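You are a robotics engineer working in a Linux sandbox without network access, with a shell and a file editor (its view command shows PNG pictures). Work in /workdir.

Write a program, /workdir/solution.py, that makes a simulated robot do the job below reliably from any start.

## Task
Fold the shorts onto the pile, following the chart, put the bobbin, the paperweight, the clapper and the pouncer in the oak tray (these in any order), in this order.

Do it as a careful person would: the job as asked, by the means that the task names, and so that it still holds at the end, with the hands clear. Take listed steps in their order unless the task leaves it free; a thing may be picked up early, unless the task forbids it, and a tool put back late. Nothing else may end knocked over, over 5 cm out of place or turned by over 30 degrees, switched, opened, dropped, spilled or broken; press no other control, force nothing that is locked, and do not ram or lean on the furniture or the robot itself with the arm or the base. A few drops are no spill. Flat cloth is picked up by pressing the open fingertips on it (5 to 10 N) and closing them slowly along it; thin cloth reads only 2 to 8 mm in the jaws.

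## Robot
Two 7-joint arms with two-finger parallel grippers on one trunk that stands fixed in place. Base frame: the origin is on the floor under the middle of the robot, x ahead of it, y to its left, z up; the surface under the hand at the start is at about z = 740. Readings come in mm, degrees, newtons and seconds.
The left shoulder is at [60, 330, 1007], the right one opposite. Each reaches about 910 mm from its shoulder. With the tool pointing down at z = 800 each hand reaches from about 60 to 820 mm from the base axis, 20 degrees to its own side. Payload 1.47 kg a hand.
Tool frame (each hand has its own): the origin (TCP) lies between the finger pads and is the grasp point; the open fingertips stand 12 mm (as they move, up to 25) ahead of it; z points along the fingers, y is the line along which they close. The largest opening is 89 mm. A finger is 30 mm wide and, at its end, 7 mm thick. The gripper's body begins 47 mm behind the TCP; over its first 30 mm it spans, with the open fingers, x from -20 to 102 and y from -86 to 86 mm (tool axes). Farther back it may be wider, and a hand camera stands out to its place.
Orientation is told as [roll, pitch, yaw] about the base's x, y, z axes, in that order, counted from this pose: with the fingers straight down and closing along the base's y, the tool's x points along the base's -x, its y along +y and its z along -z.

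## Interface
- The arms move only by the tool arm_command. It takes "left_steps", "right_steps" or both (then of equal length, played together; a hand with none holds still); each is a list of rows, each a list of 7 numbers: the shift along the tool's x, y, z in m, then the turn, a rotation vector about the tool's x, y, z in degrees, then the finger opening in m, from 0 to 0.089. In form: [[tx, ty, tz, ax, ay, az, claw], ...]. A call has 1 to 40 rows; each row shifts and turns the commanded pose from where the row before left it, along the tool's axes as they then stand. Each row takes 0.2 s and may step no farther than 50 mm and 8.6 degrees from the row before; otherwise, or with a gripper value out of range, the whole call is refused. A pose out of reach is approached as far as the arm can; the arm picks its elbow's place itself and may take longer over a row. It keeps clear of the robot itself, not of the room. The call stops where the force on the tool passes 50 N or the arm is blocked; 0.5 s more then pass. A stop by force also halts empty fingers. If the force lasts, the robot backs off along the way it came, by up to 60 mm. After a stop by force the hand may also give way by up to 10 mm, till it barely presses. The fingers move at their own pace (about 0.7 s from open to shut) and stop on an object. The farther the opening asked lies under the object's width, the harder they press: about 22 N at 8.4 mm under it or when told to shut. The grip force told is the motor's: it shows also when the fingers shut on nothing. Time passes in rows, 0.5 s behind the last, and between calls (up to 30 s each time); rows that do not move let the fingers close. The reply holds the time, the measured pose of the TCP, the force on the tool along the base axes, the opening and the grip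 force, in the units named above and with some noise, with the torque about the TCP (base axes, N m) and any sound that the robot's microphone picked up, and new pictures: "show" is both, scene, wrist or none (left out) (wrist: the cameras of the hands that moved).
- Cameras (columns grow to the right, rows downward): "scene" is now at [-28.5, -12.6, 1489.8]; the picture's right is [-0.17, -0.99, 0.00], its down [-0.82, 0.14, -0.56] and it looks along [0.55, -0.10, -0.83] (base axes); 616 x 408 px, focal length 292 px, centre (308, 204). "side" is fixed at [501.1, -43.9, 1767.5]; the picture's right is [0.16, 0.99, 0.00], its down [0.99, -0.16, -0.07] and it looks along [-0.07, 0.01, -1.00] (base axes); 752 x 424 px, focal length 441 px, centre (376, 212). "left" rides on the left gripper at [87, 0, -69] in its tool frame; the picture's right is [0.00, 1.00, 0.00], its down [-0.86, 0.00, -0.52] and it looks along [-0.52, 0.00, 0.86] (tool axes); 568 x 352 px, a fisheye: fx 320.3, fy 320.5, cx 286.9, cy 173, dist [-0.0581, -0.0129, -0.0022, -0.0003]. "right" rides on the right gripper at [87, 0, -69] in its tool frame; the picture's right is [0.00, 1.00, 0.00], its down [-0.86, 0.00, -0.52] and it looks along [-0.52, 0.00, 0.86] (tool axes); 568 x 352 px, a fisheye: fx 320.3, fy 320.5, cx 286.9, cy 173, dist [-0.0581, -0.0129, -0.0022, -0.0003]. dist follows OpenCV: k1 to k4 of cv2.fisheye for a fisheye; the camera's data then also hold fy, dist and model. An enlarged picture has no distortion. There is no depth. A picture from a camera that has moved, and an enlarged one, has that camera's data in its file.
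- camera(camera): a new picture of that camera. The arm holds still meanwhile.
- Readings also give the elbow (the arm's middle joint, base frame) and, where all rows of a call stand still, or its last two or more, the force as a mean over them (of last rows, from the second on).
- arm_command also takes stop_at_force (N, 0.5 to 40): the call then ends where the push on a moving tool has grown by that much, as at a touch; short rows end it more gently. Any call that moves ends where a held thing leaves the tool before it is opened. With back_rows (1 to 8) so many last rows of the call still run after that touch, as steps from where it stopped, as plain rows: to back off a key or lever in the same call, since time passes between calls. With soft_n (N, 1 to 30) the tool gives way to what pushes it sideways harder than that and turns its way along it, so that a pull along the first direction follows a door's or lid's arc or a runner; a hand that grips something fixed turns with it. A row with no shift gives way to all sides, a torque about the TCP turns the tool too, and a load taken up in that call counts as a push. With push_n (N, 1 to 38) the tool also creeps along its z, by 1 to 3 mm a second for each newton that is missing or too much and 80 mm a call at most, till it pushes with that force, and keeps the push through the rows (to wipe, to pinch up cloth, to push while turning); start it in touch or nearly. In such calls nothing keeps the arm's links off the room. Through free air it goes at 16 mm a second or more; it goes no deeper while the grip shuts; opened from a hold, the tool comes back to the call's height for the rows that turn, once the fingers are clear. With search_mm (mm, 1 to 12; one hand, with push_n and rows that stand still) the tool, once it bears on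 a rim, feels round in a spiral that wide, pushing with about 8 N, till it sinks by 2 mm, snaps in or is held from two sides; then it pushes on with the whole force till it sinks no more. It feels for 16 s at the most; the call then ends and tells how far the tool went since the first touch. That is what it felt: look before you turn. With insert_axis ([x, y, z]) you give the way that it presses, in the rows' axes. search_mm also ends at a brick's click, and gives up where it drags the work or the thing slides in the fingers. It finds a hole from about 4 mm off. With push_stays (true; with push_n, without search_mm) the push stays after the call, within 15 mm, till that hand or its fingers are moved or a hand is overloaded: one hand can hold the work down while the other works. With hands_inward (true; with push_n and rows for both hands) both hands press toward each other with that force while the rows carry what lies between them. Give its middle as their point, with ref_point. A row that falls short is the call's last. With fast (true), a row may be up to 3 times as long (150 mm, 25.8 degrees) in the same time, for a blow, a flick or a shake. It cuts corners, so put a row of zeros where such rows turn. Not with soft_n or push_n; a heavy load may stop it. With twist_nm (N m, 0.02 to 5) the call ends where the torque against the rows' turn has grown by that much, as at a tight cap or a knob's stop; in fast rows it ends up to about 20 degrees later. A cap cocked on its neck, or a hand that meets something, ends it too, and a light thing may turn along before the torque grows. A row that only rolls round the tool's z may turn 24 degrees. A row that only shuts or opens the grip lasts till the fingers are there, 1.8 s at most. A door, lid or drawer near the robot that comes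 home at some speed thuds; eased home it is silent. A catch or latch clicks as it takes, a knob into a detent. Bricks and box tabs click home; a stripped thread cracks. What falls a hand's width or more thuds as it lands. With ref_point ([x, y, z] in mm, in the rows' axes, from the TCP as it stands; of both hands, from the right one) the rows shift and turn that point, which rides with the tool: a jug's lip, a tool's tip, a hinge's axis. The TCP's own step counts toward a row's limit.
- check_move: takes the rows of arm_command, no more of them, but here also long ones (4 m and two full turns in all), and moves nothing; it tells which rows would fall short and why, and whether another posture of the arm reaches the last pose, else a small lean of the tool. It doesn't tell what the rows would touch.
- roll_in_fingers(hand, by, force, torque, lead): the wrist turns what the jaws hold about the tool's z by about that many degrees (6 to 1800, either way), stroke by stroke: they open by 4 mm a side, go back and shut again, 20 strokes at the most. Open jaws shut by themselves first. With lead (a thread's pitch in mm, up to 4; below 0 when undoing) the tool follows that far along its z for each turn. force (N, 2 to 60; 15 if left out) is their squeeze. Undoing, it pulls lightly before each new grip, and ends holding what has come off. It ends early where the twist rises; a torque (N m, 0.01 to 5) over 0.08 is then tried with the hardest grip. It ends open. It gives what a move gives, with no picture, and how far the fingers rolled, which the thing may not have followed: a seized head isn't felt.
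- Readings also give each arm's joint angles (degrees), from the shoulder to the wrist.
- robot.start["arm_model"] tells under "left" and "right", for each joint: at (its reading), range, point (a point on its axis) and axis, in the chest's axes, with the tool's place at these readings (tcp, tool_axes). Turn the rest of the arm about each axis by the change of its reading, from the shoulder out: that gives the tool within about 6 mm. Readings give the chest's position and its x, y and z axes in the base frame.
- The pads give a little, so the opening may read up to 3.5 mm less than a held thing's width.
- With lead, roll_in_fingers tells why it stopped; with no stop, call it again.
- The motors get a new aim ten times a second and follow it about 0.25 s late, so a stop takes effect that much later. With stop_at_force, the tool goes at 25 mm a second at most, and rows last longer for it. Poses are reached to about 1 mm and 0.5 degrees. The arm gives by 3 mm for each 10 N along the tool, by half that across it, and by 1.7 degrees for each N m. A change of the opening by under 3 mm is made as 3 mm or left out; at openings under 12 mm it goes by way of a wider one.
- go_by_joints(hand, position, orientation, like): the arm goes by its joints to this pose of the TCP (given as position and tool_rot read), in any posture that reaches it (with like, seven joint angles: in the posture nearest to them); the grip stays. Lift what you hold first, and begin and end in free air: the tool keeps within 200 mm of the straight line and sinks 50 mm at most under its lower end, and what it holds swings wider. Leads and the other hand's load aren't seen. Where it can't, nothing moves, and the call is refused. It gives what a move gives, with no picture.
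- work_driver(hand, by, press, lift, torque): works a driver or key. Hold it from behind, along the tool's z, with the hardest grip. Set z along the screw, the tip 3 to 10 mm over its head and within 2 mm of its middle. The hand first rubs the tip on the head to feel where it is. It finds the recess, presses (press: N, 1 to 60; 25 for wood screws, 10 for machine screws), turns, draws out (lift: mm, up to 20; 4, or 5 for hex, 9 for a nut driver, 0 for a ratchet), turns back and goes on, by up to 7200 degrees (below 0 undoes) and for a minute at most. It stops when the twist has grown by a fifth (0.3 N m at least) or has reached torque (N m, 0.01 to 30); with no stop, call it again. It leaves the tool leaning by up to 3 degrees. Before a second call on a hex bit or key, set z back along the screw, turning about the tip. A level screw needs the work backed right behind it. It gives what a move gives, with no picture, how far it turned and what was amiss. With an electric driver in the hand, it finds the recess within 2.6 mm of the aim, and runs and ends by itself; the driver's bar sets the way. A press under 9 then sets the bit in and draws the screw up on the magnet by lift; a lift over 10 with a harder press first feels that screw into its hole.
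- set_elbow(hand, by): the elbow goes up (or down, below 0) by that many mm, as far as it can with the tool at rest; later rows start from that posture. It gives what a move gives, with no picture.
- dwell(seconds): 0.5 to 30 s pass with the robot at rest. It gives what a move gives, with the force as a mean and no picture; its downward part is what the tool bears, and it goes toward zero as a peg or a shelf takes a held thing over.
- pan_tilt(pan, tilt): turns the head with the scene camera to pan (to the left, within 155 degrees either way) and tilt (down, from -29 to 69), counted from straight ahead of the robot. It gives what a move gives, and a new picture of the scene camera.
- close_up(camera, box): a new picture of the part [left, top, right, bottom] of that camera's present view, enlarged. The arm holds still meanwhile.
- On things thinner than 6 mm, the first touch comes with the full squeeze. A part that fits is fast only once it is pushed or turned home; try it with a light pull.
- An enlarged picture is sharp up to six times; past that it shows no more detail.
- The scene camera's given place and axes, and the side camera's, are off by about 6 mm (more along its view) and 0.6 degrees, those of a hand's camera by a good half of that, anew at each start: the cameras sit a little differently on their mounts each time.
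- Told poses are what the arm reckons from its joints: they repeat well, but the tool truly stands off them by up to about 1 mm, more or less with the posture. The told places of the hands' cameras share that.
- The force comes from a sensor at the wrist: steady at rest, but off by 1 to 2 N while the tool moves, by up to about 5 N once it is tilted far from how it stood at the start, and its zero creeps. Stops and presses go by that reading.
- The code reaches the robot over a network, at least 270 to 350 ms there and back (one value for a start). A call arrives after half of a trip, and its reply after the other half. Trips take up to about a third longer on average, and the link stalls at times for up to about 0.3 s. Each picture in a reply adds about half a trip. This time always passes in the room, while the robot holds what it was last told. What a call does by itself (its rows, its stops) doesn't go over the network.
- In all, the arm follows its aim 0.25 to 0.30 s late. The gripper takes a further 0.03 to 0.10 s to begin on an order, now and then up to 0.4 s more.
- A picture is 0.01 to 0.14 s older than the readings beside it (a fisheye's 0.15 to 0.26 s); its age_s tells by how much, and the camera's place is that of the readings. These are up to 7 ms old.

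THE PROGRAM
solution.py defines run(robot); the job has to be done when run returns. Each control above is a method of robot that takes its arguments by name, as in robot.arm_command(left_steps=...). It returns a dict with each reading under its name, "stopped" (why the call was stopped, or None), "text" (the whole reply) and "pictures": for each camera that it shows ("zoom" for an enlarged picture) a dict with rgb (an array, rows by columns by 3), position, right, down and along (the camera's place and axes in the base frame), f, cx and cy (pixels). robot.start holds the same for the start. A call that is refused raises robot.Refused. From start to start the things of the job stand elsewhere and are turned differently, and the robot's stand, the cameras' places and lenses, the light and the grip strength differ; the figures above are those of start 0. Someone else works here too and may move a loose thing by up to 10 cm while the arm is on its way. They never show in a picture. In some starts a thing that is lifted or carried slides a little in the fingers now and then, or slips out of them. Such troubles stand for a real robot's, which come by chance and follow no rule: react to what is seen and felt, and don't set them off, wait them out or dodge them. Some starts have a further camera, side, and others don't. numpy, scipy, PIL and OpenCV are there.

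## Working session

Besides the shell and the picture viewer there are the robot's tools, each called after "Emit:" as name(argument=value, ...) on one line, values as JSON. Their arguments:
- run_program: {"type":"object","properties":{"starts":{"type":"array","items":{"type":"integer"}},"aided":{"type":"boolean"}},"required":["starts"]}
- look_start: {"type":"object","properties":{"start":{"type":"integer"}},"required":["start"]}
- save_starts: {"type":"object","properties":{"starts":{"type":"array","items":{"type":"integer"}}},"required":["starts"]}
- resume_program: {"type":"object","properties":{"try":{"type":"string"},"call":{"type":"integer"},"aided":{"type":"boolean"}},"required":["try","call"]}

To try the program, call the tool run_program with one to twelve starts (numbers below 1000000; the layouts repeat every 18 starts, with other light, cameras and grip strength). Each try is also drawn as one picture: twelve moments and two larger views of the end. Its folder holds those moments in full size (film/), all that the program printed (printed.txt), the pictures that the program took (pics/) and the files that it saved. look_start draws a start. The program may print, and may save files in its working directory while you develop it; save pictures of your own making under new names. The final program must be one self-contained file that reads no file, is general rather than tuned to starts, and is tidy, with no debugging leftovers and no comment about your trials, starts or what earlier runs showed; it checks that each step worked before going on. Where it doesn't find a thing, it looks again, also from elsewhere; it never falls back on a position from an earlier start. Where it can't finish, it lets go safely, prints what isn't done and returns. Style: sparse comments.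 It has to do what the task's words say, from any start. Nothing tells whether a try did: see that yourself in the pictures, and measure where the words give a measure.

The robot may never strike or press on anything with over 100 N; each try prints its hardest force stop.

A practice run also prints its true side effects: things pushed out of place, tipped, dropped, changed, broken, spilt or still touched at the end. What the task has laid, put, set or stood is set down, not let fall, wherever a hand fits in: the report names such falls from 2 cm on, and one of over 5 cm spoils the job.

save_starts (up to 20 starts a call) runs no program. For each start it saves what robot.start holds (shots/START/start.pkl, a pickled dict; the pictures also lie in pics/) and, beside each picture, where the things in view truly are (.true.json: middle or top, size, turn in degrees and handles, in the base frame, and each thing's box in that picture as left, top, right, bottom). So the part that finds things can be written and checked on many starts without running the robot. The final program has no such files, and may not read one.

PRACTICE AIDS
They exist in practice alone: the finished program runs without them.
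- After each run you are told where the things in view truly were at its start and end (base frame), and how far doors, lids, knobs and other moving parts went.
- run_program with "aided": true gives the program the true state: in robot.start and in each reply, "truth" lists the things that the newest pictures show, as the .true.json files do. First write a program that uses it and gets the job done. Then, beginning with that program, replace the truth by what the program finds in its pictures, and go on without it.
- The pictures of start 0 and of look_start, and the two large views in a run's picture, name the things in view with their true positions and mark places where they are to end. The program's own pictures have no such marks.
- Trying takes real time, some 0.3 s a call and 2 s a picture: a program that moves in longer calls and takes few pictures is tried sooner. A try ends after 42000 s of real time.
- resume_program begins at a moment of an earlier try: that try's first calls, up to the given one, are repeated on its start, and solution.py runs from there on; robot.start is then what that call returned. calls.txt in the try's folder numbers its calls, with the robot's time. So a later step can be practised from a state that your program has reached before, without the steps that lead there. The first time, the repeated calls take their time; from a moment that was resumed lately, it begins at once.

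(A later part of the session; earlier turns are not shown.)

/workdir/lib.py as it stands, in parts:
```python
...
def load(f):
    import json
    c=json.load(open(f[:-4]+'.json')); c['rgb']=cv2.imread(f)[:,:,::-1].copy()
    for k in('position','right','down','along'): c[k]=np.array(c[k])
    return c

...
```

```bash
cd /workdir; cat src/eyes.py src/cloth0.py
```

```text
def project(picture, points):
    """Pixel indices (column, row) of points in the base frame."""
    d = points - picture['position']
    x, y, z = (d @ np.asarray(picture[axis]) for axis in ('right', 'down', 'along'))
    r = np.hypot(x, y) + 1e-9
    a = np.arctan2(r, z)
    if picture.get('model') == 'fisheye':
        scale = a * (1 + sum(k * a ** (2 * i + 2) for i, k in enumerate(picture['dist']))) / r
    else:
        scale = 1 / np.maximum(z, 1e-3)
    scale = np.where(a < 1.15, scale, 1e3)
    return np.stack([picture['cx'] + picture['f'] * x * scale,
                     picture['cy'] + picture.get('fy', picture['f']) * y * scale], -1) - 0.5


def cube(half, step):
    r = np.arange(-half, half + step / 2, step)
    return np.stack(np.meshgrid(r, r, r), -1).reshape(-1, 3)


def mount_error(picture, p, R):
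    """How far a hand's camera sits off its told place (tool axes), from the outline of the open fingers."""
    inner, outer = OPEN / 2, OPEN / 2 + 7
    edges = (((15, inner + 1, 12), (15, outer - 1, 12), 4), ((12, inner, 12), (-12, inner, 12), 8),
             ((-15, inner, 9), (-15, inner, -13), 6), ((15, outer, 9), (15, outer, 1), 4))
    marks = np.array([np.array([q, q + np.subtract(b, a) / 100, (0, inner + 3.5, -2)]) * (1, side, 1)
                      for side in (1, -1) for a, b, n in edges for q in np.linspace(a, b, n)]) @ R.T + p
    on, beside, inside = np.moveaxis(project(picture, marks), 1, 0)
    normal = (beside - on)[:, ::-1] * (1, -1)
    normal *= (np.sign(((on - inside) * normal).sum(1)) / np.linalg.norm(normal, axis=1))[:, None]
    light = ndimage.gaussian_filter(np.log(picture['rgb'].max(2) + 12.0), 0.7)
    best = np.zeros(3)
    for half, step, span in ((12, 1.2, 2.5), (1.5, 0.25, 1.0)):
        shifts = best + cube(half, step)
        pixels = project(picture, marks[:, 0] - (shifts @ R.T)[:, None])
        out, within = (ndimage.map_coordinates(light, (pixels + s * normal).T[::-1], order=1, mode='nearest')
                       for s in (span, -span))
        contrast = np.clip(out - within, -0.3, 0.7).mean(0)
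        best = shifts[contrast.argmax()]
    return best - (-1.0, 0.0, 2.8), contrast.max()


def balanced(rgb):
    """Colours as shares of the table's white."""
    rgb = cv2.GaussianBlur(rgb.astype(np.float32), (0, 0), 0.6) + 4
    pixels = rgb[::3, ::3].reshape(-1, 3)
    pixels = pixels[pixels.min(1) > 0.72 * pixels.max(1)]
    low, high = np.percentile(pixels.sum(1), (60, 92))
    return rgb / np.median(pixels[(pixels.sum(1) >= low) & (pixels.sum(1) <= high)], 0)


class TopView:
    """Pictures laid onto a level plane round frame's origin; a pixel is a millimetre, rows go along u."""

    def __init__(self, pictures, frame, half, height):
        self.frame, self.half = frame, half
        r = np.arange(-half, half + 1.0)
        points = frame.at(r[:, None, None], r[None, :, None], height)
        self.rgb = np.ones((*points.shape[:2], 3), np.float32)
        best = np.zeros(points.shape[:2])
        for picture in pictures:
            rows, columns = picture['rgb'].shape[:2]
            x, y = np.moveaxis(project(picture, points).astype(np.float32), -1, 0)
            clear = (x > 1) & (x < columns - 2) & (y > 1) & (y < rows - 2)
            if picture.get('model') == 'fisheye':
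                aside = np.abs(x - picture['cx'])
                clear &= (y < 208) | ((aside < 88) & (y < 325))
                clear &= np.hypot(aside, y - picture['cy']) < 290
            ray = picture['position'] - points
            steep = np.where(clear, ray[..., 2] / np.linalg.norm(ray, axis=-1), 0)
            better = steep > best
            self.rgb[better] = cv2.remap(picture['balanced'], x, y, cv2.INTER_LINEAR)[better]
            best = np.maximum(best, steep)
        self.seen = best > 0
        self.light = self.rgb.mean(-1)
        self.blueness = np.log(self.rgb[..., 2] / self.rgb[..., 0])

    def blobs(self, mask, least, clean=3):
        """Connected parts, the largest first, each as (points in the frame, whether wholly seen)."""
        mask = cv2.morphologyEx((mask & self.seen).astype(np.uint8), cv2.MORPH_OPEN, np.ones((clean, clean), np.uint8))
        rim = ~ndimage.binary_erosion(self.seen, iterations=3)
        found = []
        for contour in cv2.findContours(mask, cv2.RETR_EXTERNAL, cv2.CHAIN_APPROX_SIMPLE)[0]:
            if cv2.contourArea(contour) >= least:
                part = cv2.drawContours(np.zeros_like(mask), [contour], -1, 1, -1) > 0
                found.append((np.argwhere(part) - float(self.half), not (part & rim).any()))
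        return sorted(found, key=lambda blob: -len(blob[0]))

    def in_base(self, points):
        return self.frame.at(points[..., :1], points[..., 1:])


def box(points):
    """Middle, angle (within 45 degrees of the first axis) and size of the tightest rectangle."""
    hull = cv2.convexHull(points[:, :2].astype(np.float32))
    middle, _, angle = cv2.minAreaRect(hull)
    angle = wrap(angle, 90)
    return vec(*middle), angle, np.ptp(Frame((0, 0, 0), angle).local(hull[:, 0]), axis=0)


def corner(points, way):
    """The corner of an outline that lies farthest along way, a pair of signs."""
    reach = points @ way
    near = points[reach > reach.max() - 14]
    return np.percentile(near * way, 97, axis=0) * way


class Eyes:
    def __init__(self, arms):
        self.arms = arms
        self.errors = {hand: [] for hand in HANDS}

    def take(self, camera):
        picture = dict(self.arms.robot.camera(camera=camera)['pictures'][camera])
        picture['position'] = vec(*picture['position'])
        picture['balanced'] = balanced(picture['rgb'])
        if camera in HANDS:
            p, R = self.arms.pose(camera)
            errors = self.errors[camera]
            if len(errors) < 3 and self.arms.width(camera) > OPEN - 1:
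                error, contrast = mount_error(picture, p, R)
                if contrast > 0.35:
                    errors.append(error)
            if errors:
                picture['position'] += R @ np.median(errors, 0)
        return picture

    def look(self, hand, target, height=340, swing=False):
        """A picture from about straight above the target."""
        out = target - SHOULDER[hand]
        pitch = np.clip((np.hypot(*out[:2]) - 250) / 9, 5, 42)
        R = tool(bearing(out) + 180, pitch)
        p = target + height * (UP + np.tan(np.radians(19 - pitch)) * heading(bearing(out))) - R @ CAMERA_IN_TOOL
        while not in_reach(hand, p, R):
            p -= 10 * heading(bearing(out))
        if swing:
            self.arms.swing(hand, p, R)
        if not swing or self.arms.width(hand) < OPEN - 1:
            self.arms.travel(hand, p, R, OPEN)
        return self.take(hand)


def blue_outline(pictures, frame, half=420, height=8):
    """The shorts' points in the frame, and whether all of them were in view."""
    view = TopView(pictures, frame, half, height)
    blobs = view.blobs(view.blueness > 0.27, 8000)
    return blobs[0] if blobs else (None, False)


def find_pile(pictures, near):
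    """The pile's frame (u toward its waistband), size, and whether all of it was in view."""
    view = TopView(pictures, Frame(near * (1, 1, 0) + TABLE * UP, 0), 420, 25)
    grey = (view.light < 0.66) & (np.abs(view.blueness) < 0.25)
    for points, whole in view.blobs(grey, 20000, clean=15):
        middle, angle, size = box(points)
        if size.min() < 150 or size.max() > 330 or len(points) < 0.65 * size.prod():
            continue
        turns = angle + np.arange(4) * 90
        # The corner beside the waistband, on its right, is the empty one.
        turn = min(turns, key=lambda a: (Frame(middle, a).local(points) @ (1, -1)).max())
        frame = Frame(view.in_base(middle) + 31 * UP, wrap(turn))
        return frame, np.ptp(Frame(middle, turn).local(points), axis=0), whole
    return None, None, False


def touch_height(R, opening):
    return TABLE - R[2, 2] * (26.5 - 14 * (opening / OPEN) ** 3) + abs(R[2, 0]) * 15


def pinch(arms, grips, opening, toe=0.0, push=6):
    """grips: hand -> (where the inner finger stands, way to the cloth's edge, axes); toe lowers the outer finger."""
    ways = {}
    for hand, (point, outward, R) in grips.items():
        R = about(np.cross(UP, outward), toe) @ R
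        p = point + outward * opening / 2 - nib(R)
        p[2] = touch_height(R, opening) + np.sin(np.radians(toe)) * opening / 2
        ways[hand] = [(p + 45 * UP, R, opening), (p + 14 * UP,), (p + 4 * UP,), (p + UP,)]
    arms.move(ways)
    widths = [opening, *np.linspace(opening, 14, int(opening / 8) + 1), 0, 0]
    poses = {}
    for hand, (_, outward, _) in grips.items():
        p, R = arms.pose(hand)
        poses[hand] = [(p - outward * (opening - w) / 2, R, w) for w in widths]
    arms.play(poses, push_n=push)
    return {hand: arms.pose(hand)[0] + nib(arms.pose(hand)[1]) for hand in grips}


def let_go(arms, outward, opening, sweep=8):
    ways = {}
    for hand, out in outward.items():
        p = arms.pose(hand)[0]
        ways[hand] = [(p + 2 * UP, None, opening), (p + 5 * UP,), (p + 8 * UP,), (p + 18 * UP + out * sweep / 2,),
                      (p + 45 * UP + out * sweep,)]
    arms.move(ways)


def slide_leg(arms, F, hem, distance):
    R = tool(F.angle + 90)
    p = F.at(50, 80 - hem)
    p[2] = touch_height(R, 56)
    arms.go('right', (p + 70 * UP, R, 56), (p + 27 * UP,), (p + 7 * UP,), (p + UP,))
    arms.play({'right': [(*arms.pose('right'), 56)] * 2}, push_n=3)
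    p = arms.pose('right')[0] + distance * F.v
    arms.go('right', (p,), (p + 10 * UP,), (p + 55 * UP,), step=28)


def leg_on_leg(arms, F, hem, waist, length, hem_corner, waist_corner):
    pitch = next((a for a in range(8, 30) if in_reach('left', hem_corner + 20 * F.u + 30 * UP, tool(F.angle + 155, a))), 30)
    Rl = tool(F.angle + 155, pitch)
    Rr = tool(min(F.angle - 15, bearing(waist_corner - SHOULDER['right']) - 12), -10)
    arms.swing('right', waist_corner - 40 * F.u + 10 * F.v + 125 * UP, Rr, elbow_out=55)
    arms.travel('left', hem_corner + 25 * F.u + 170 * F.v + 110 * UP, Rl)
    held = pinch(arms, {'left': (hem_corner + 26 * F.u + 22 * F.v, Rl[:, 1], Rl),
                        'right': (waist_corner - 18 * F.u + 22 * F.v, -F.v, Rr)}, 46)
    a, b = hem - 22, waist - 22
    left = [(-b + 13, a - b + 17, 160, 0.9 * pitch, 8), (-22, a - 18, 172, 0.6 * pitch, 28), (32, a - 16, 185, 0.5 * pitch, 30),
            (b, a - b + 17, 195, 10, 15), (a - 18, 40, 200, 10, 3), (a + 10, 15, 200, 10, 0)]
    right = [(-b + 10, 18), (-22, b - 17), (30, b - 17), (b - 8, 28), (b + 3, 20), (b + 8, 17)]
    arms.move({'left': [held_at(held['left'] + 25 * UP, Rl)]
               + [held_at(F.at(14, v, h), about(F.u, -roll) @ tool(F.angle + yaw, lean)) for v, h, yaw, lean, roll in left],
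               'right': [held_at(held['right'] + 6 * UP, Rr)] + [held_at(F.at(length - 15, v, h), Rr) for v, h in right]}, step=35)
    let_go(arms, {'left': F.v, 'right': F.v}, 40)
    arms.move({'left': [(F.at(10, hem, 110),), (F.at(30, hem + 170, 170), tool(F.angle - 90))],
               'right': [(F.at(length - 50, waist - 20, 110),), (F.at(length - 170, -40, 230),)]})


def hems_up(arms, F, hem, crease):
    axes = {'left': tool(F.angle - 90), 'right': tool(F.angle + 90)}
    held = pinch(arms, {'left': (F.at(45, hem - 30), -F.u, axes['left']),
                        'right': (F.at(45, 58), -F.u, axes['right'])}, 62, toe=4)
    end = 2 * crease - 28

    def ways(path):
        return {hand: [(*leaned(hand, F.at(u, F.local(point)[1], h), axes[hand]), claw) for u, h, claw in path]
                for hand, point in held.items()}
    arms.move(ways([(50, 18, 0), (90, 62, 0), (crease - 7, crease - 37, 0), (crease + 25, crease - 35, 0),
                    (end - 47, 72, 0), (end - 14, 42, 0), (end, 34, 0)]), step=30)
    for h in HANDS: arms.robot.camera(camera=h)
    arms.move(ways([(end, 35, 44), (end + 1, 37, 44), (end + 4, 38, 44), (end + 25, 42, 44), (end + 45, 55, 44),
                    (end + 45, 95, 44), (end + 10, 150, 44)]))
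    for h in HANDS: arms.robot.camera(camera=h)
    arms.move({'left': [(F.at(crease + 60, hem + 30, 190),), (vec(400, 350, 1000), tool(200))],
               'right': [(F.at(crease + 60, 40, 190),), (F.at(crease, 30, 220), tool(F.angle + 160))]})


def carry(arms, F, edge, middle, P, peek=lambda *a: None):
    R = tool(F.angle + 270)
    arms.go('right', (F.at(edge + 5, middle, 130), R, 60))
    t = pinch(arms, {'right': (F.at(edge + 35, middle), -F.u, R)}, 60)['right']
    arms.go('right', *(held_at(t + u * F.u + v * F.v + h * UP, R)
                       for u, v, h in ((5, 0, 25), (30, -5, 100), (30, -10, 200), (10, -30, 265))), step=30)
    peek(t + 130 * UP, 200)
    hang = 210

    def over(u, h):
        point = P.at(u, 15, h)
        for pitch in range(0, 61, 2):
            pose = held_at(point, about(P.v, -pitch) @ tool(P.angle + 90))
            if in_reach('right', *pose):
                break
        return pose
    halfway = (t + P.origin) / 2 * [1, 1, 0] + (P.origin[2] + hang + 25) * UP
    arms.go('right', held_at(halfway, tool(180 + P.angle / 2)), over(60, hang + 25), over(150, hang + 25), step=30, turn=7)
    peek(P.at(50, 0, 100), 200)
    arms.go('right', over(150, hang - 15), over(90, hang - 20), over(15, 115), step=30)
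    peek(P.at(0, 0, 50), 200)
    arms.go('right', over(-60, 42), over(-86, 24), step=30)
    arms.robot.camera(camera='right')
    let_go(arms, {'right': -P.u}, 52, sweep=20)
    arms.go('right', (P.at(-110, 0, 170), tool(P.angle + 120)))
```

```bash
cd /workdir; cat src/dev.py src/e7.py src/fake.py tf.py kin.py
```

```text
import time, pickle
np.set_printoptions(precision=1,suppress=True,linewidth=190)
class Spy:
    def __init__(s,robot):
        s.robot=robot; s.start=robot.start; s.Refused=robot.Refused; s.t0=time.time(); s.n=0; s.truth={}
        s.note(robot.start)
    def note(s,r):
        if 'left_position' in r: s.last={k:v for k,v in r.items() if k not in('text','pictures','truth')}
        for t in r.get('truth',[]):
            k=t['name']
            if k=='folded grey shorts': k+=str(int(t['centre'][2]>755))
            s.truth[k]=t
    def __getattr__(s,name):
        def call(**kw):
            s.n+=1
            r=getattr(s.robot,name)(**kw); s.note(r)
            hs=[h for h in HANDS if h+'_steps' in kw or kw.get('hand')==h]
            for h in hs:
                print(f"#{s.n} {name[:5]} t={r['clock']} rt={time.time()-s.t0:.0f} {h[0]} p={[round(a) for a in r[h+'_position']]} r={[round(a) for a in r[h+'_tool_rot']]} F={r[h+'_contact_force']} w={r[h+'_grip_width']} g={r[h+'_gripper_force']} q={[int(a) for a in r[h+'_joint angles']]}".replace(', ',','),r['stopped'] or '',[f'{k}: {v}' for k,v in r.items() if 'reach' in k or 'sound' in k or 'heard' in k] or '',flush=True)
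            if name=='arm_command' and r['stopped']: raise SystemExit('stopped')
            if name in('camera','close_up'):
                c=kw['camera']; p=r['pictures'].get(c) or r['pictures']['zoom']
                cv2.imwrite(f'v{s.n:03d}_{c}.png',p['rgb'][:,:,::-1])
                pickle.dump({**s.last,**{k:v for k,v in r.items() if k!='text'}},open(f'v{s.n:03d}_{c}.pkl','wb'))
                t=[t for t in r.get('truth',[]) if t['name']=='blue shorts']
                if t: t=t[0]; print(f"#{s.n} {c} truth",*[str(np.array(t[k]).astype(int).tolist()).replace(', ',',') for k in('centre','own_corners','neck','top_z')])
            return r
        return call
def zoom(robot,centre,half):
    if 'cam' not in robot.__dict__: robot.cam=robot.start['pictures']['scene'] if 'scene' in robot.start.get('pictures',{}) else robot.camera(camera='scene')['pictures']['scene']
    c=robot.cam
    d=np.array(centre)-c['position']; z=d@c['along']
    u=c['cx']+c['f']*(d@c['right'])/z; v=c['cy']+c['f']*(d@c['down'])/z
    H,W=c['rgb'].shape[:2]; hv=half*c['f']/z; hu=hv*W/H
    u=np.clip(u,hu,W-hu); v=np.clip(v,hv,H-hv)
    robot.close_up(camera='scene',box=[int(a) for a in (u-hu,v-hv,u+hu,v+hv)])
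def run(robot):
    robot=Spy(robot); arms=Arms(robot); eyes=Eyes(arms)
    scene=eyes.take('scene'); G=Frame(vec(500,-200,TABLE),0)
    pts,whole=blue_outline([scene],G)
    lo,hi=pts.min(0),pts.max(0); G=Frame(G.at(lo[0],(lo[1]+hi[1])/2),0); print('coarse',G.origin,whole)
    P,size,whole=find_pile([scene],vec(550,-600,TABLE))
    arms.travel('left',vec(400,330,1020),tool(140)); import os; print(os.getcwd(),os.cpu_count())
    P,size,whole=find_pile([eyes.look('right',P.origin,360,swing=True)],P.origin); print('pile',P.origin,P.angle,size,whole,eyes.errors)
    pts,whole=blue_outline([eyes.look('right',G.at(280,0)),eyes.look('right',G.at(70,0))],G)
    hl,hr,wl,wr=(corner(pts,w) for w in((-1,1),(-1,-1),(1,1),(1,-1)))
    F=Frame(G.at(*(hl+hr)/2),G.angle+bearing(hl-hr+wl-wr)-90)
    hem,waist,length=np.linalg.norm(hl-hr)/2,np.linalg.norm(wl-wr)/2,np.linalg.norm(wl+wr-hl-hr)/2
    print('shorts',F.origin,F.angle,hem,waist,length,whole,[G.at(*c)[:2] for c in(hl,hr,wr,wl)],eyes.errors)
    H,W=G.at(*hr),G.at(*wr)
    slide=max(100,np.interp(H[0],(250,350),(-360,-392))-H[1])
    if slide>0:
        slide_leg(arms,F,hem,slide)
        pts,whole=blue_outline([eyes.look('right',F.at(280,-110),300),eyes.look('right',F.at(60,-130),300)],F)
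        H,W=F.at(*corner(pts,(-1,-1))),F.at(*corner(pts,(1,-1))); print('slid',H,W)
    leg_on_leg(arms,F,hem,waist,length,H,W)
    pts,whole=blue_outline([eyes.look('right',F.at(270,110),300,swing=True),eyes.look('right',F.at(80,120),300)],F)
    print('fold1',pts.min(0),pts.max(0),len(pts),whole,[corner(pts,w) for w in((-1,1),(-1,-1),(1,1),(1,-1))])
    arms.go('right',(F.at(20,30,130),tool(F.angle+90),62))
    hems_up(arms,F,hem,145)
    pts,whole=blue_outline([eyes.look('right',F.at(240,115),320)],F,height=15)
    print('fold2',pts.min(0),pts.max(0),pts.mean(0),len(pts),whole)
    mid=pts[np.abs(pts[:,1]-114)<15]; print('edge',mid.min(0))
    carry(arms,F,mid[:,0].min()+5,114,P,lambda c,h:zoom(robot,c,h))
    pts,whole=blue_outline([eyes.look('right',P.origin,340)],P)
    print('laid',pts.min(0),pts.max(0),box(pts),whole)
    arms.go('right',(P.at(-150,-100,300),tool(190)))
    zoom(robot,P.origin,170)
"""kinematic stand-in for the robot: checks reach, joint limits and arm gaps"""
import sys,pickle,json,numpy as np
sys.path.insert(0,'/workdir')
from kin import Kin,rot,R0
from scipy.spatial.transform import Rotation as Rot
class Fake:
    class Refused(Exception): pass
    def __init__(s,n,truth=None):
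        s.start=pickle.load(open(f'/workdir/shots/{n}/start.pkl','rb')); s.K={h:Kin(s.start,h) for h in('left','right')}
        s.q={h:np.array(s.start[h+'_joint angles']) for h in s.K}; s.w={h:89. for h in s.K}; s.t=0; s.warn=[]; s.calls=0
        s.start['truth']=s.truth=truth or []; s.mingap=999; s.maxj7=0; s.trace=[]
    def chain(s,h):
        t,R,P,A=s.K[h].fk(s.q[h]); pts=[P[0]-[0,0,260],P[0],P[2],P[3],P[4],P[6],t-R[:,2]*50]
        return np.concatenate([np.linspace(a,b,10) for a,b in zip(pts,pts[1:])])
    def check(s):
        g=np.linalg.norm(s.chain('left')[:,None]-s.chain('right')[None],axis=2).min()
        if g<s.mingap: s.mingap=g; s.gapcall=s.calls
        for h in s.K:
            s.maxj7=max(s.maxj7,abs(s.q[h][6])); s.trace.append((s.calls,h,*s.K[h].fk(s.q[h])[:2],s.w[h]))
    def reply(s,**kw):
        r={'clock':round(s.t,1),'stopped':None,'truth':s.truth,'pictures':s.start['pictures'],**kw}
        for h in s.K:
            t,R,_,_=s.K[h].fk(s.q[h])
            r.update({h+'_position':t.round(1).tolist(),h+'_tool_rot':Rot.from_matrix(R@R0).as_euler('xyz',degrees=True).round(1).tolist(),h+'_contact_force':[0,0,0],h+'_grip_width':max(s.w[h],3),h+'_gripper_force':0,h+'_joint angles':s.q[h].tolist()})
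        return r
    def arm_command(s,**kw):
        s.calls+=1
        hs=[h for h in s.K if h+'_steps' in kw]; cur={h:s.K[h].fk(s.q[h])[:2] for h in hs}; extra={}
        assert len(kw[hs[0]+'_steps'])<=40
        for i in range(len(kw[hs[0]+'_steps'])):
            for h in hs:
                r=np.array(kw[h+'_steps'][i]); p,R=cur[h]
                assert np.linalg.norm(r[:3])<=0.05 and (np.linalg.norm(r[3:6])<=8.6 or (np.abs(r[:5]).max()<1e-6 and abs(r[5])<=24)) and 0<=r[6]<=0.089,r
                p=p+R@r[:3]*1000; R=R@Rot.from_rotvec(r[3:6],degrees=True).as_matrix(); cur[h]=p,R
                s.q[h],e=s.K[h].ik(p,R,s.q[h],n=40); s.w[h]=r[6]*1000
                if e>3: s.warn.append((s.calls,h,i,round(e),p.round().tolist(),s.q[h].round().tolist())); extra={h+' hand out of reach':1}
            s.t+=0.2; s.check()
            if extra: break
        s.t+=0.9
        return s.reply(**extra)
    def go_by_joints(s,hand,position,orientation,like):
        s.calls+=1
        q,e=s.K[hand].ik(np.array(position),rot(orientation),like,pull=np.array(like))
        if e>3: s.warn.append((s.calls,hand,'joints',round(e),np.round(position).tolist(),q.round().tolist()))
        q0=s.q[hand]
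        for f in np.linspace(0,1,12): s.q[hand]=q0+(q-q0)*f; s.check()
        s.t+=5; return s.reply()
    def camera(s,camera): s.calls+=1; return s.reply()
    def close_up(s,camera,box): s.calls+=1; return s.reply()
    def dwell(s,seconds): s.calls+=1; return s.reply()
import sys,json,io,contextlib
sys.path.insert(0,'src')
from fake import Fake
exec(open('solution.py').read())
PILES=[(497,-600,-10),(470,-638,15),(594,-663,3),(412,-650,-10),(700,-655,-31),(535,-540,3),(495,-490,9),(615,-646,-3),(588,-604,0),(630,-648,26),(414,-648,1),(552,-644,-4),(580,-538,-15),(455,-545,1),(616,-630,4),(455,-715,-14),(552,-620,0),(712,-628,1)]
cv2.imwrite=lambda *a:None; pickle.dump=lambda *a:None
def poly(P):
    m=np.zeros((900,900),np.uint8); cv2.fillPoly(m,[np.int32(P)[:,::-1]+450],1); return np.argwhere(m)-450.
half=[(0,28),(0,240),(125,227),(145,212),(250,195),(329,147),(364,147),(364,0),(140,0)]
for n in [int(a) for a in sys.argv[1:]] or range(18):
    T=json.load(open(f'shots/{n}/all.json')); c=np.array(T['blue shorts']['own_corners']); S=Frame(vec(c[0,0],(c[0,1]+c[1,1])/2,740),0)
    state={'s':'flat','slide':0}
    def blue_outline(pics,frame,half_=0,height=0):
        h=np.array(half,float); r=h[::-1]*[1,-1]
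        if state['slide']: r[-2]+=(-19,state['slide']+10); r[-4:-2]+=(-10,state['slide']*.5); r[1]-=(18,0)
        P={'flat':np.r_[h,r],'f1':h,'f2':[(140,10),(140,220),(270,240),(364,147),(364,10)]}[state['s']]
        return frame.local(S.at(*poly(P).T[...,None])),True
    def find_pile(p,near): return Frame(vec(*PILES[n][:2],771),PILES[n][2]),vec(219,242),True
    Eyes.take=lambda s,c:s.arms.robot.camera(camera=c)
    if n==0 or '_o' not in globals(): _o=globals().get('_o') or (slide_leg,leg_on_leg,hems_up)
    def slide_leg(a,F,h,d): _o[0](a,F,h,d); state['slide']=d
    def leg_on_leg(*a): _o[1](*a); state['s']='f1'
    def hems_up(*a): _o[2](*a); state['s']='f2'
    f=Fake(n); buf=io.StringIO()
    with contextlib.redirect_stdout(buf): run(f)
    print(n,S.origin[:2],'t',round(f.t),'calls',f.calls,'gap',round(f.mingap),f.gapcall,'J7',round(f.maxj7),f.warn,flush=True)
    if len(sys.argv)==2: print(buf.getvalue())
import numpy as np, pickle
from scipy.spatial.transform import Rotation as Rot
R0=np.diag([-1.,1.,-1.])
def rot(rpy): return Rot.from_euler('xyz',rpy,degrees=True).as_matrix()@R0
class Kin:
    def __init__(s,start,hand):
        m=start['arm_model'][hand]
        C=np.array(start['chest axes']).T; c=np.array(start['chest position'])
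        s.at=np.array(m['at']); s.range=np.array(m['range'])
        s.pt=np.array(m['point'])@C.T+c; s.ax=np.array(m['axis'])@C.T
        s.ax/=np.linalg.norm(s.ax,axis=1)[:,None]
        s.tcp=C@np.array(m['tcp'])+c; s.R=C@np.array(m['tool_axes']).T
    def fk(s,q):
        R=np.eye(3); t=np.zeros(3); P=[];A=[]
        Rs=Rot.from_rotvec(s.ax*np.radians(np.array(q)-s.at)[:,None]).as_matrix()
        for i in range(7):
            P.append(R@s.pt[i]+t); A.append(R@s.ax[i])
            t=t+R@(s.pt[i]-Rs[i]@s.pt[i]); R=R@Rs[i]
        return R@s.tcp+t,R@s.R,np.array(P),np.array(A)
    def ik(s,p,R,q0,pull=None,n=80):
        q=np.array(q0,float)
        for k in range(n):
            t,Rt,P,A=s.fk(q)
            e=np.r_[p-t,200*Rot.from_matrix(R@Rt.T).as_rotvec()]
            if np.linalg.norm(e)<0.3 and (pull is None or k>40): break
            J=np.vstack([np.cross(A,t-P).T,200*A.T])
            Ji=J.T@np.linalg.inv(J@J.T+100*np.eye(6))
            d=Ji@e
            if pull is not None and k<40: d+=(np.eye(7)-Ji@J)@np.radians(pull-q)*0.3
            d*=min(1,0.3/max(abs(d).max(),1e-9))
            q=np.clip(q+np.degrees(d),s.range[:,0]+1,s.range[:,1]-1)
        t,Rt,P,A=s.fk(q)
        e=np.r_[p-t,200*Rot.from_matrix(R@Rt.T).as_rotvec()]
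        return q,np.linalg.norm(e)
```

```bash
cd /workdir; grep -v truth runs/012_start1/printed.txt | cut -c1-260 | head -50; echo; grep -v truth runs/012_start15/printed.txt | cut -c1-220 | tail -22
```

```text
coarse [ 246.  -258.5  740. ] True
#2 arm_c t=5.2 rt=14 l p=[400,330,1019] r=[0,0,140] F=[0.4,0.2,0.2] w=89.0 g=0.0 q=[46,-35,-36,133,-20,77,-20]  
/workdir/runs/012_start1 2
#3 go_by t=9.0 rt=24 r p=[378,-574,1028] r=[0,28,142] F=[0.0,0.0,-0.2] w=89.0 g=0.0 q=[-36,-35,0,148,0,38,0]  
pile [ 469.8 -645.6  771. ] 14.39359188079834 [216.1 235.3] True {'left': [], 'right': [array([-2.1,  5. , -2.6])]}
#5 arm_c t=12.6 rt=35 r p=[443,-270,980] r=[0,24,-171] F=[-0.5,0.5,0.4] w=89.0 g=0.0 q=[-3,-34,11,153,11,35,-8]  
#7 arm_c t=15.0 rt=42 r p=[320,-258,1003] r=[0,5,-164] F=[0.3,0.3,-0.2] w=89.0 g=0.0 q=[0,-48,11,150,9,72,-9]  
shorts [ 251.5 -250.5  740. ] 0.1485478568738614 238.99052303386426 146.7158519894834 365.0001192123093 True [array([251. , -11.5]), array([ 252. , -489.5]), array([ 617. , -396.9]), array([ 616. , -103.5])] {'left': [], 'right': [array([-2.1,  5. , -2.6]), ar
#9 arm_c t=20.2 rt=72 r p=[300,-409,764] r=[0,0,90] F=[-0.8,0.2,3.9] w=55.0 g=0.6 q=[-40,-14,27,171,18,22,59]  
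#10 arm_c t=21.5 rt=102 r p=[300,-409,764] r=[0,0,90] F=[-0.9,0.3,3.4] w=55.0 g=0.2 q=[-40,-14,27,171,18,22,59]  
#11 arm_c t=23.9 rt=170 r p=[299,-279,819] r=[0,0,90] F=[0.0,0.1,-0.3] w=54.7 g=0.0 q=[-17,-35,36,170,30,43,80]  
#12 arm_c t=27.2 rt=184 r p=[453,-357,939] r=[0,24,176] F=[-0.2,0.6,0.1] w=88.3 g=0.2 q=[-9,-28,6,157,5,26,-4]  
#14 arm_c t=29.8 rt=193 r p=[306,-379,962] r=[0,5,168] F=[0.2,-0.1,-0.5] w=88.3 g=0.1 q=[-15,-51,3,159,3,67,-2]  
slid [ 242.8 -359.5  740. ] [ 588.9 -393.6  740. ]
#16 go_by t=34.7 rt=207 r p=[549,-384,864] r=[0,-10,-19] F=[0.1,-0.1,-0.3] w=88.3 g=0.1 q=[-58,10,52,130,-18,35,-153]  
#17 arm_c t=38.6 rt=216 l p=[268,-189,849] r=[0,8,156] F=[-0.1,0.2,0.5] w=89.0 g=0.1 q=[73,21,-4,111,-6,42,49]  
#18 arm_c t=41.4 rt=223 l p=[263,-305,823] r=[0,8,155] F=[-0.1,-0.2,0.0] w=56.3 g=0.1 q=[47,51,40,77,-42,61,71]  ['left hand out of reach, approached as far as the arm can: row 3 (row 3: the arm would meet the other arm; short by 11.0 mm and 0.0 degrees)']
#18 arm_c t=41.4 rt=223 r p=[566,-393,825] r=[0,-10,-19] F=[-0.1,0.4,-0.3] w=56.3 g=0.0 q=[-51,20,45,126,-30,32,-145]  ['left hand out of reach, approached as far as the arm can: row 3 (row 3: the arm would meet the other arm; short by 11.0 mm and 0.0 degrees)
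#19 arm_c t=44.3 rt=232 l p=[273,-285,814] r=[0,8,155] F=[0.2,0.0,0.4] w=0.0 g=21.9 q=[43,48,40,83,-42,57,71]  
#19 arm_c t=44.3 rt=232 r p=[568,-370,818] r=[0,-10,-19] F=[0.2,-0.1,0.1] w=0.0 g=19.6 q=[-48,21,44,126,-32,31,-141]  
#20 arm_c t=46.1 rt=239 l p=[271,-329,858] r=[4,9,159] F=[-0.5,0.6,-0.3] w=0.0 g=21.7 q=[48,51,40,72,-40,60,71]  ['left hand out of reach, approached as far as the arm can: row 3 (row 3: the arm would meet the other arm; short by 7.0 mm and 1.0 degrees)']
#20 arm_c t=46.1 rt=239 r p=[591,-367,795] r=[0,-10,-19] F=[0.3,0.0,-0.1] w=0.0 g=19.7 q=[-33,24,29,122,-29,29,-142]  ['left hand out of reach, approached as far as the arm can: row 3 (row 3: the arm would meet the other arm; short by 7.0 mm and 1.0 degrees)']
#21 arm_c t=48.2 rt=245 l p=[270,-321,903] r=[4,9,159] F=[0.0,0.5,0.3] w=40.0 g=0.0 q=[47,46,41,72,-37,64,69]  
#21 arm_c t=48.2 rt=245 r p=[590,-358,841] r=[0,-10,-19] F=[0.0,0.4,0.0] w=40.0 g=0.0 q=[-35,18,34,121,-23,34,-146]  
#22 arm_c t=53.5 rt=259 l p=[280,159,910] r=[0,0,-90] F=[0.0,0.0,0.0] w=40.0 g=0.0 q=[-8,-48,43,156,33,66,99]  
#22 arm_c t=53.5 rt=259 r p=[447,-290,970] r=[0,-10,-19] F=[-0.1,0.3,-0.2] w=40.0 g=0.0 q=[-20,-25,26,140,8,52,-161]  
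#23 go_by t=57.1 rt=269 r p=[438,-174,937] r=[0,28,-157] F=[-0.3,0.1,0.4] w=40.0 g=0.0 q=[-10,-30,36,155,38,25,-27]  
#24 arm_c t=58.6 rt=272 r p=[438,-174,938] r=[0,28,-158] F=[0.0,0.1,0.2] w=89.0 g=0.1 q=[-10,-30,36,155,37,25,-26]  
#26 arm_c t=60.6 rt=279 r p=[312,-145,957] r=[0,10,-144] F=[-0.2,-0.1,0.1] w=89.0 g=0.1 q=[0,-46,32,153,28,60,-24]  
fold1 [  -4. -143.] [367. 239.] 112421 False [array([  2., 239.]), array([ -3., -76.]), array([367., 145.]), array([ 339., -142.])]
#28 arm_c t=66.1 rt=294 r p=[271,-221,870] r=[0,0,90] F=[0.2,0.2,-0.2] w=60.8 g=0.1 q=[-25,-64,53,165,48,74,76]  
#29 arm_c t=69.6 rt=309 l p=[264,-42,765] r=[4,0,-89] F=[0.0,-0.3,0.1] w=62.1 g=0.0 q=[-48,-34,114,136,50,37,118]  
#29 arm_c t=69.6 rt=309 r p=[264,-192,765] r=[-4,0,90] F=[0.1,0.2,0.2] w=60.8 g=0.1 q=[7,-18,38,175,28,19,108]  
#30 arm_c t=72.6 rt=362 l p=[297,-43,771] r=[4,0,-90] F=[-0.5,0.1,12.0] w=3.8 g=13.2 q=[-53,-35,114,133,49,38,114]  
#30 arm_c t=72.6 rt=362 r p=[295,-192,767] r=[-4,0,90] F=[-1.5,0.1,4.7] w=6.4 g=12.1 q=[0,-13,39,171,21,17,108]  
#31 arm_c t=76.1 rt=430 l p=[511,-41,791] r=[0,0,-90] F=[-0.4,-2.3,0.0] w=3.5 g=26.7 q=[-96,-51,123,96,48,60,100]  
#31 arm_c t=76.1 rt=430 r p=[513,-192,795] r=[0,0,90] F=[0.2,2.1,-0.1] w=6.4 g=12.7 q=[-10,18,27,127,-14,37,117]  
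#34 arm_c t=79.7 rt=476 l p=[522,-41,912] r=[0,0,-90] F=[-0.2,-0.2,0.2] w=43.5 g=0.1 q=[-95,-43,117,89,39,72,105]  
#34 arm_c t=79.7 rt=476 r p=[522,-191,912] r=[0,0,90] F=[0.0,0.1,-0.1] w=44.5 g=0.1 q=[-12,6,30,119,-3,54,109]  
#37 arm_c t=84.1 rt=490 l p=[401,351,1000] r=[0,0,-160] F=[0.1,0.1,-0.3] w=43.5 g=0.0 q=[-34,-29,26,136,13,71,3]  
#37 arm_c t=84.1 rt=490 r p=[396,-220,960] r=[0,0,160] F=[0.7,0.0,-0.1] w=44.5 g=0.1 q=[-3,-23,19,139,8,62,30]  
#38 arm_c t=86.4 rt=495 r p=[417,-169,959] r=[0,25,-156] F=[-0.2,0.6,-0.2] w=89.0 g=0.0 q=[12,-31,12,155,12,30,-8]  
fold2 [  20. -138.] [360. 231.] [233.5  41.3] 70202 False
edge [160. 100.]
#40 arm_c t=89.8 rt=505 r p=[421,-136,870] r=[0,0,-90] F=[-0.2,-0.2,-0.2] w=60.2 g=0.0 q=[23,-3,4,138,0,45,-62]  
#41 arm_c t=91.6 rt=517 r p=[422,-137,764] r=[0,0,-90] F=[0.1,-0.5,3.7] w=60.5 g=0.7 q=[23,12,4,141,-2,26,-60]  
#42 arm_c t=95.2 rt=586 r p=[452,-135,769] r=[0,0,-90] F=[-2.9,0.1,7.6] w=6.4 g=19.1 q=[22,14,4,135,-1,29,-62]  
#43 arm_c t=98.3 rt=638 r p=[462,-165,1032] r=[0,0,-90] F=[0.1,0.0,-1.5] w=5.8 g=17.3 q=[18,-8,3,115,0,73,-68]  
#45 arm_c t=105.2 rt=726 r p=[611,-593,1029] r=[0,0,104] F=[0.2,0.3,-1.3] w=5.8 g=18.0 q=[-14,29,-16,68,7,83,45]  
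#47 arm_c t=108.5 rt=792 r p=[479,-628,908] r=[0,0,104] F=[0.1,0.2,-0.4] w=5.8 g=17.0 q=[-16,12,-19,112,5,56,36]  

#5 arm_c t=12.5 rt=34 r p=[468,-313,976] r=[0,29,-178] F=[-0.1,-0.3,0.6] w=88.8 g=0.1 q=[-7,-30,10,155,11,26,-7]  
#7 arm_c t=14.5 rt=41 r p=[361,-312,1003] r=[0,6,-176] F=[-0.2,0.0,-0.4] w=88.8 g=0.1 q=[-9,-40,10,146,7,68,-7]  
shorts [ 302.5 -298.9  740. ] -0.1485786737951571 238.62552383389334 147.0008503376766 366.00053364032135 True [array([303. , -60.2]), array([ 302. , -537.5]), array([ 668. , -446.5]), array([ 669. , -152.5])] {'left': [
#9 arm_c t=19.3 rt=68 r p=[350,-457,765] r=[0,0,90] F=[-0.8,0.0,2.4] w=55.2 g=0.0 q=[-43,-1,19,160,1,22,65]  
#10 arm_c t=20.5 rt=99 r p=[350,-457,765] r=[0,0,90] F=[-1.1,0.1,2.9] w=55.6 g=0.0 q=[-43,-1,19,160,1,22,65]  
#11 arm_c t=23.1 rt=175 r p=[350,-296,818] r=[0,0,90] F=[-0.2,-0.1,0.2] w=55.2 g=0.1 q=[-21,-20,31,162,18,36,83]  
#12 arm_c t=26.4 rt=185 r p=[482,-394,935] r=[0,31,172] F=[-0.5,-0.2,0.0] w=88.8 g=0.0 q=[-8,-21,0,157,0,13,0]  
#14 arm_c t=28.9 rt=193 r p=[346,-424,960] r=[0,8,162] F=[0.4,-0.5,-0.2] w=88.8 g=0.1 q=[-15,-41,-2,155,-1,58,1]  
slid [ 287.3 -368.8  740. ] [ 626.1 -438.7  740. ]
#16 go_by t=33.7 rt=207 r p=[586,-428,865] r=[0,-10,-23] F=[0.3,0.2,-0.1] w=88.8 g=0.1 q=[-55,20,48,119,-26,39,-148]  
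#17 arm_c t=37.7 rt=217 l p=[314,-200,852] r=[0,14,155] F=[0.5,0.7,0.0] w=88.8 g=0.0 q=[39,26,30,108,-34,42,65]  
#18 arm_c t=40.3 rt=232 l p=[305,-369,768] r=[0,14,155] F=[-0.3,-0.2,0.3] w=46.0 g=0.3 q=[60,66,26,52,-41,58,65]  
#18 arm_c t=40.3 rt=232 r p=[610,-440,769] r=[0,-10,-23] F=[0.2,-0.1,0.7] w=46.0 g=0.2 q=[-45,35,35,114,-41,32,-139]  
#19 arm_c t=43.5 rt=297 l p=[315,-350,769] r=[1,14,155] F=[-1.0,-2.0,5.7] w=7.5 g=21.3 q=[56,62,27,61,-41,55,66]  
#19 arm_c t=43.5 rt=297 r p=[612,-419,769] r=[0,-10,-23] F=[1.0,-1.5,6.5] w=2.9 g=27.7 q=[-42,34,35,114,-41,31,-136]  
#20 arm_c t=49.8 rt=414 l p=[319,-70,776] r=[0,11,-160] F=[1.8,-2.6,5.3] w=3.2 g=28.4 q=[-2,43,67,123,-65,57,125]  
#20 arm_c t=49.8 rt=414 r p=[652,-166,776] r=[0,-10,-23] F=[-0.4,-0.7,2.5] w=2.9 g=27.7 q=[-18,47,44,96,-52,49,-108]  
#21 arm_c t=51.7 rt=442 l p=[319,-60,818] r=[0,10,-160] F=[0.1,0.5,-0.2] w=40.0 g=0.1 q=[-9,38,74,125,-59,59,120]  
#21 arm_c t=51.7 rt=442 r p=[652,-158,820] r=[0,-10,-23] F=[0.0,0.3,-0.3] w=39.6 g=0.0 q=[-20,44,48,95,-49,54,-109]  
#22 arm_c t=55.2 rt=450 l p=[325,83,907] r=[2,1,-99] F=[0.5,0.5,-0.4] w=40.0 g=0.1 q=[-66,39,116,141,-40,64,157] stopped in row 11 (left hand): the arm was blocked (forearm on something outside); the commanded pose is no
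#22 arm_c t=55.2 rt=450 r p=[513,-318,953] r=[0,-10,-22] F=[0.4,0.2,-0.2] w=39.6 g=0.0 q=[-105,22,114,129,-31,54,-131] stopped in row 11 (left hand): the arm was blocked (forearm on something outside); the commanded pose
stopped
```

```bash
cd /workdir; grep -v truth runs/012_start2/printed.txt | cut -c1-200 | sed -n 1,70p; cat t1.py; python3 -c "
import pickle
s=pickle.load(open('shots/1/start.pkl','rb'))
import numpy as np
np.set_printoptions(precision=1,suppress=True)
for h in ('left','right'):
    m=s['arm_model'][h]; print(h,m['range'])
"
```

```text
coarse [ 391.  -257.5  740. ] True
#2 arm_c t=5.3 rt=14 l p=[400,330,1021] r=[0,0,140] F=[0.2,-0.1,0.1] w=88.9 g=0.1 q=[6,-27,-5,133,-2,73,-37]  
/workdir/runs/012_start2 2
#3 go_by t=9.1 rt=24 r p=[444,-569,1021] r=[0,40,148] F=[0.5,-0.2,0.1] w=88.9 g=0.0 q=[-30,-28,-1,152,-1,15,1]  
pile [ 594.5 -656.   771. ] 2.045408248901367 [214.4 234.9] True {'left': [], 'right': [array([  0. ,  -1. , -12.7])]}
#5 arm_c t=12.5 rt=34 r p=[517,-276,969] r=[0,40,-173] F=[0.1,-0.5,0.1] w=88.9 g=0.0 q=[3,-20,4,156,5,3,-4]  
#7 arm_c t=14.6 rt=41 r p=[408,-267,987] r=[0,18,-170] F=[0.2,-0.1,-0.1] w=88.9 g=0.0 q=[2,-38,6,152,6,47,-4]  
shorts [ 403.  -250.5  740. ] -0.1484343298748172 239.0 147.00340132119393 367.0054495508207 True [array([403. , -11.5]), array([ 403. , -489.5]), array([ 769. , -399.5]), array([ 771. , -105.5])] {'l
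#9 arm_c t=19.7 rt=72 r p=[453,-409,765] r=[0,0,90] F=[0.5,0.7,2.1] w=56.1 g=0.2 q=[-26,11,14,143,-6,26,83]  
#10 arm_c t=20.9 rt=112 r p=[453,-409,765] r=[0,0,90] F=[0.5,0.5,2.5] w=56.1 g=0.3 q=[-26,11,14,143,-6,26,83]  
#11 arm_c t=23.2 rt=183 r p=[453,-309,819] r=[0,0,90] F=[0.7,-0.4,-0.1] w=56.1 g=0.0 q=[-16,0,19,143,0,35,93]  
#12 arm_c t=26.6 rt=199 r p=[540,-355,929] r=[0,41,177] F=[-0.1,-0.1,0.2] w=88.9 g=0.0 q=[0,-8,-10,153,-34,-6,27]  
#14 arm_c t=28.7 rt=206 r p=[410,-373,948] r=[0,17,173] F=[0.1,-0.7,-0.2] w=88.9 g=0.2 q=[14,-37,-21,156,-20,42,15]  
slid [ 392.6 -387.5  740. ] [ 750.6 -396.4  740. ]
#16 go_by t=33.8 rt=220 r p=[710,-387,865] r=[0,-10,-18] F=[0.2,-0.2,-0.4] w=88.9 g=0.0 q=[-33,40,37,87,-33,52,-148]  
#17 arm_c t=37.8 rt=230 l p=[419,-217,849] r=[0,30,155] F=[-0.3,0.1,-0.5] w=88.9 g=0.1 q=[42,32,19,102,-54,31,75]  
#18 arm_c t=40.1 rt=245 l p=[408,-386,771] r=[0,30,155] F=[-0.4,0.1,-0.4] w=45.5 g=0.0 q=[61,72,17,44,-49,48,67]  
#18 arm_c t=40.1 rt=245 r p=[734,-397,768] r=[0,-10,-18] F=[0.9,-0.6,1.3] w=45.5 g=0.5 q=[-28,53,31,81,-38,45,-146]  
#19 arm_c t=42.8 rt=297 l p=[420,-369,771] r=[0,30,155] F=[-1.7,-1.6,5.3] w=4.4 g=5.9 q=[58,68,16,52,-50,44,68]  
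#19 arm_c t=42.8 rt=297 r p=[736,-376,769] r=[0,-10,-18] F=[0.0,-2.2,6.7] w=4.0 g=5.5 q=[-26,53,31,81,-38,45,-144]  
#20 arm_c t=47.4 rt=379 l p=[420,-20,775] r=[0,10,-160] F=[2.0,-1.5,2.6] w=3.5 g=4.6 q=[25,23,21,123,-32,34,91]  
#20 arm_c t=47.4 rt=379 r p=[754,-116,775] r=[0,-10,-17] F=[-1.6,-0.1,0.9] w=3.5 g=4.0 q=[3,64,29,57,-38,59,-128]  
#21 arm_c t=49.3 rt=407 l p=[420,-12,818] r=[0,10,-160] F=[0.0,-0.4,0.0] w=40.5 g=0.0 q=[22,17,24,124,-26,38,86]  
#21 arm_c t=49.3 rt=407 r p=[753,-109,818] r=[0,-10,-17] F=[0.1,-0.2,-0.8] w=39.6 g=0.1 q=[4,61,30,55,-36,63,-128]  
#22 arm_c t=52.5 rt=413 l p=[434,158,911] r=[0,0,-90] F=[-0.1,-0.4,-0.1] w=40.5 g=0.0 q=[9,-7,14,134,2,52,112]  
#22 arm_c t=52.5 rt=413 r p=[600,-292,971] r=[0,-10,-17] F=[0.5,-0.2,0.1] w=39.6 g=0.0 q=[-38,10,46,109,-13,54,-148]  
#23 go_by t=56.5 rt=423 r p=[534,-184,930] r=[0,42,-163] F=[0.2,0.0,0.3] w=39.6 g=0.0 q=[16,-6,2,152,6,-8,-4]  
#24 arm_c t=58.4 rt=427 r p=[535,-184,930] r=[0,42,-163] F=[0.1,-0.1,0.2] w=88.9 g=0.1 q=[16,-6,2,152,6,-8,-4]  
#26 arm_c t=60.4 rt=433 r p=[412,-164,940] r=[0,24,-155] F=[0.3,0.1,-0.1] w=88.9 g=0.0 q=[24,-29,0,158,0,26,0]  
fold1 [-3.  7.] [378. 237.] 69406 True [array([ -2., 237.]), array([ 2., 31.]), array([370., 151.]), array([378.,   7.])]
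#28 arm_c t=65.1 rt=445 r p=[423,-220,870] r=[0,0,90] F=[0.1,0.1,0.0] w=61.6 g=0.0 q=[-6,-9,23,144,5,45,102]  
#29 arm_c t=67.7 rt=462 l p=[417,-41,764] r=[4,0,-90] F=[0.1,-0.3,0.2] w=62.0 g=0.4 q=[26,27,20,120,-22,33,153]  
#29 arm_c t=67.7 rt=462 r p=[415,-193,765] r=[-4,0,90] F=[0.1,-0.1,0.6] w=61.6 g=0.0 q=[-5,7,25,150,-12,19,121]  
#30 arm_c t=71.3 rt=534 l p=[446,-43,769] r=[4,0,-90] F=[-2.8,-0.4,6.4] w=9.7 g=18.7 q=[25,29,19,115,-21,35,150]  
#30 arm_c t=71.3 rt=534 r p=[447,-192,770] r=[-4,0,90] F=[-2.2,0.1,6.6] w=10.8 g=20.2 q=[-5,10,23,144,-14,22,121]  
#31 arm_c t=74.9 rt=610 l p=[666,-43,794] r=[3,-1,-90] F=[-0.9,-2.6,2.9] w=9.2 g=17.9 q=[23,60,16,54,-15,63,128]  
#31 arm_c t=74.9 rt=610 r p=[665,-194,791] r=[0,0,90] F=[-0.2,0.0,-0.3] w=10.3 g=19.7 q=[-2,42,19,88,-16,52,112]  
#34 arm_c t=79.1 rt=667 l p=[673,-43,907] r=[7,-4,-90] F=[0.0,0.0,0.0] w=44.0 g=0.0 q=[21,50,19,56,-16,66,128]  
#34 arm_c t=79.1 rt=667 r p=[675,-193,912] r=[0,0,90] F=[0.3,-0.1,0.2] w=44.4 g=0.0 q=[-2,35,20,78,-12,68,109]  
#37 arm_c t=84.2 rt=677 l p=[402,351,1000] r=[0,0,-160] F=[-0.1,-0.2,0.1] w=44.4 g=0.0 q=[-10,-26,5,136,2,69,13]  
#37 arm_c t=84.2 rt=677 r p=[548,-221,960] r=[0,0,160] F=[0.7,0.0,-0.1] w=44.4 g=0.1 q=[-15,6,28,110,-3,63,35]  
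#38 arm_c t=86.8 rt=682 r p=[504,-182,950] r=[0,40,-161] F=[0.3,-0.1,0.0] w=88.9 g=0.0 q=[10,-15,12,155,21,0,-16]  
fold2 [153.   7.] [372. 237.] [251.2 112.3] 42787 True
edge [153. 100.]
#40 arm_c t=90.6 rt=689 r p=[567,-137,870] r=[0,0,-90] F=[0.4,-0.2,0.0] w=60.1 g=0.1 q=[19,19,2,107,-1,52,-68]  
#41 arm_c t=92.5 rt=700 r p=[569,-136,768] r=[1,0,-90] F=[1.0,-0.6,5.4] w=61.2 g=1.2 q=[18,30,2,111,-1,37,-68]  
#42 arm_c t=95.5 rt=758 r p=[597,-134,775] r=[0,0,-90] F=[-1.7,1.9,7.4] w=9.2 g=19.9 q=[17,33,2,103,-1,42,-69]  
#43 arm_c t=98.8 rt=839 r p=[606,-166,1036] r=[0,0,-90] F=[0.1,-0.1,-1.0] w=8.4 g=18.0 q=[14,18,3,81,-1,79,-72]  
#45 arm_c t=106.1 rt=1066 r p=[734,-636,1025] r=[-24,0,92] F=[0.2,-0.1,-1.2] w=6.8 g=15.0 q=[-15,42,-22,56,30,64,49]  
#47 arm_c t=109.2 rt=1118 r p=[609,-640,908] r=[0,0,92] F=[0.1,-0.3,-0.9] w=6.8 g=15.1 q=[-8,38,-30,77,19,69,47]  
#49 arm_c t=111.7 rt=1172 r p=[509,-644,818] r=[0,0,92] F=[1.5,-0.4,0.9] w=7.3 g=14.7 q=[-6,29,-31,108,20,47,39]  
#51 arm_c t=114.3 rt=1220 r p=[488,-644,862] r=[0,0,92] F=[0.0,-0.1,0.9] w=52.4 g=0.0 q=[-4,21,-34,111,16,51,40]  
#52 arm_c t=115.9 rt=1223 r p=[486,-660,941] r=[0,0,122] F=[0.1,0.5,0.3] w=52.4 g=0.0 q=[-8,16,-32,103,10,63,13]  
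#53 arm_c t=118.0 rt=1228 r p=[457,-572,1001] r=[0,42,149] F=[0.1,-0.2,-0.1] w=88.9 g=0.1 q=[-10,-24,-25,151,-35,10,26]  
laid [-108. -101.] [141. 116.] (array([15.7,  5.2]), -1.6365814208984375, array([246. , 217.7])) True
#55 arm_c t=121.2 rt=1238 r p=[448,-762,1071] r=[0,0,-170] F=[-0.4,0.2,0.7] w=88.9 g=0.1 q=[-9,33,-61,69,29,92,-74]  
import sys; sys.path.insert(0,'src')
from fake import *
exec(open('src/core.py').read())
f=Fake(1)
def gap():
    d=np.linalg.norm(f.chain('left')[:,None]-f.chain('right')[None],axis=2); i,j=np.unravel_index(d.argmin(),d.shape); return int(d.min()),int(i//10),int(j//10)
def ik(h,p,R,like): f.q[h],e=f.K[h].ik(p,R,like,pull=np.array(like,float)); return round(e)
f.q['right']=np.array([-58,12,52,128,-20,35,-151.]); ik('left',vec(265,-310,880),tool(155,13),[75,35,0,90,0,55,50]); print('refused',gap(),f.K['right'].fk(f.q['right'])[2][3])
for x0,yc in((253,-250),(303,-300),(253,-150),(403,-250)):
  for out in(55,80,100):
    res=[]
    az=bearing(vec(x0+320,yc-137,0)-SHOULDER['right'])
    e=ik('right',vec(x0+305,yc-137,830),tool(min(-15,az-12),-10),[az-out/2,35,out,90,-out/2,55,-160])
    for y,z,pi in((-310,880,13),(-250,830,13),(-375,815,13),(-375,770,13),(-335,815,5),(-335,770,5)):
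        if x0>300: pi+=10
        e2=ik('left',vec(x0+5,y,z),tool(155,pi),[75,35,0,90,0,55,50]); res.append((gap(),e2))
    print(x0,yc,out,f.q['right'].round(),f.K['right'].fk(f.q['right'])[2][3].round(),res)
left [[-175.0, 175.0], [-116.0, 118.0], [-175.0, 175.0], [-3.0, 181.0], [-175.0, 175.0], [-95.0, 178.0], [-175.0, 175.0]]
right [[-175.0, 175.0], [-116.0, 118.0], [-175.0, 175.0], [-3.0, 181.0], [-175.0, 175.0], [-95.0, 178.0], [-175.0, 175.0]]
```

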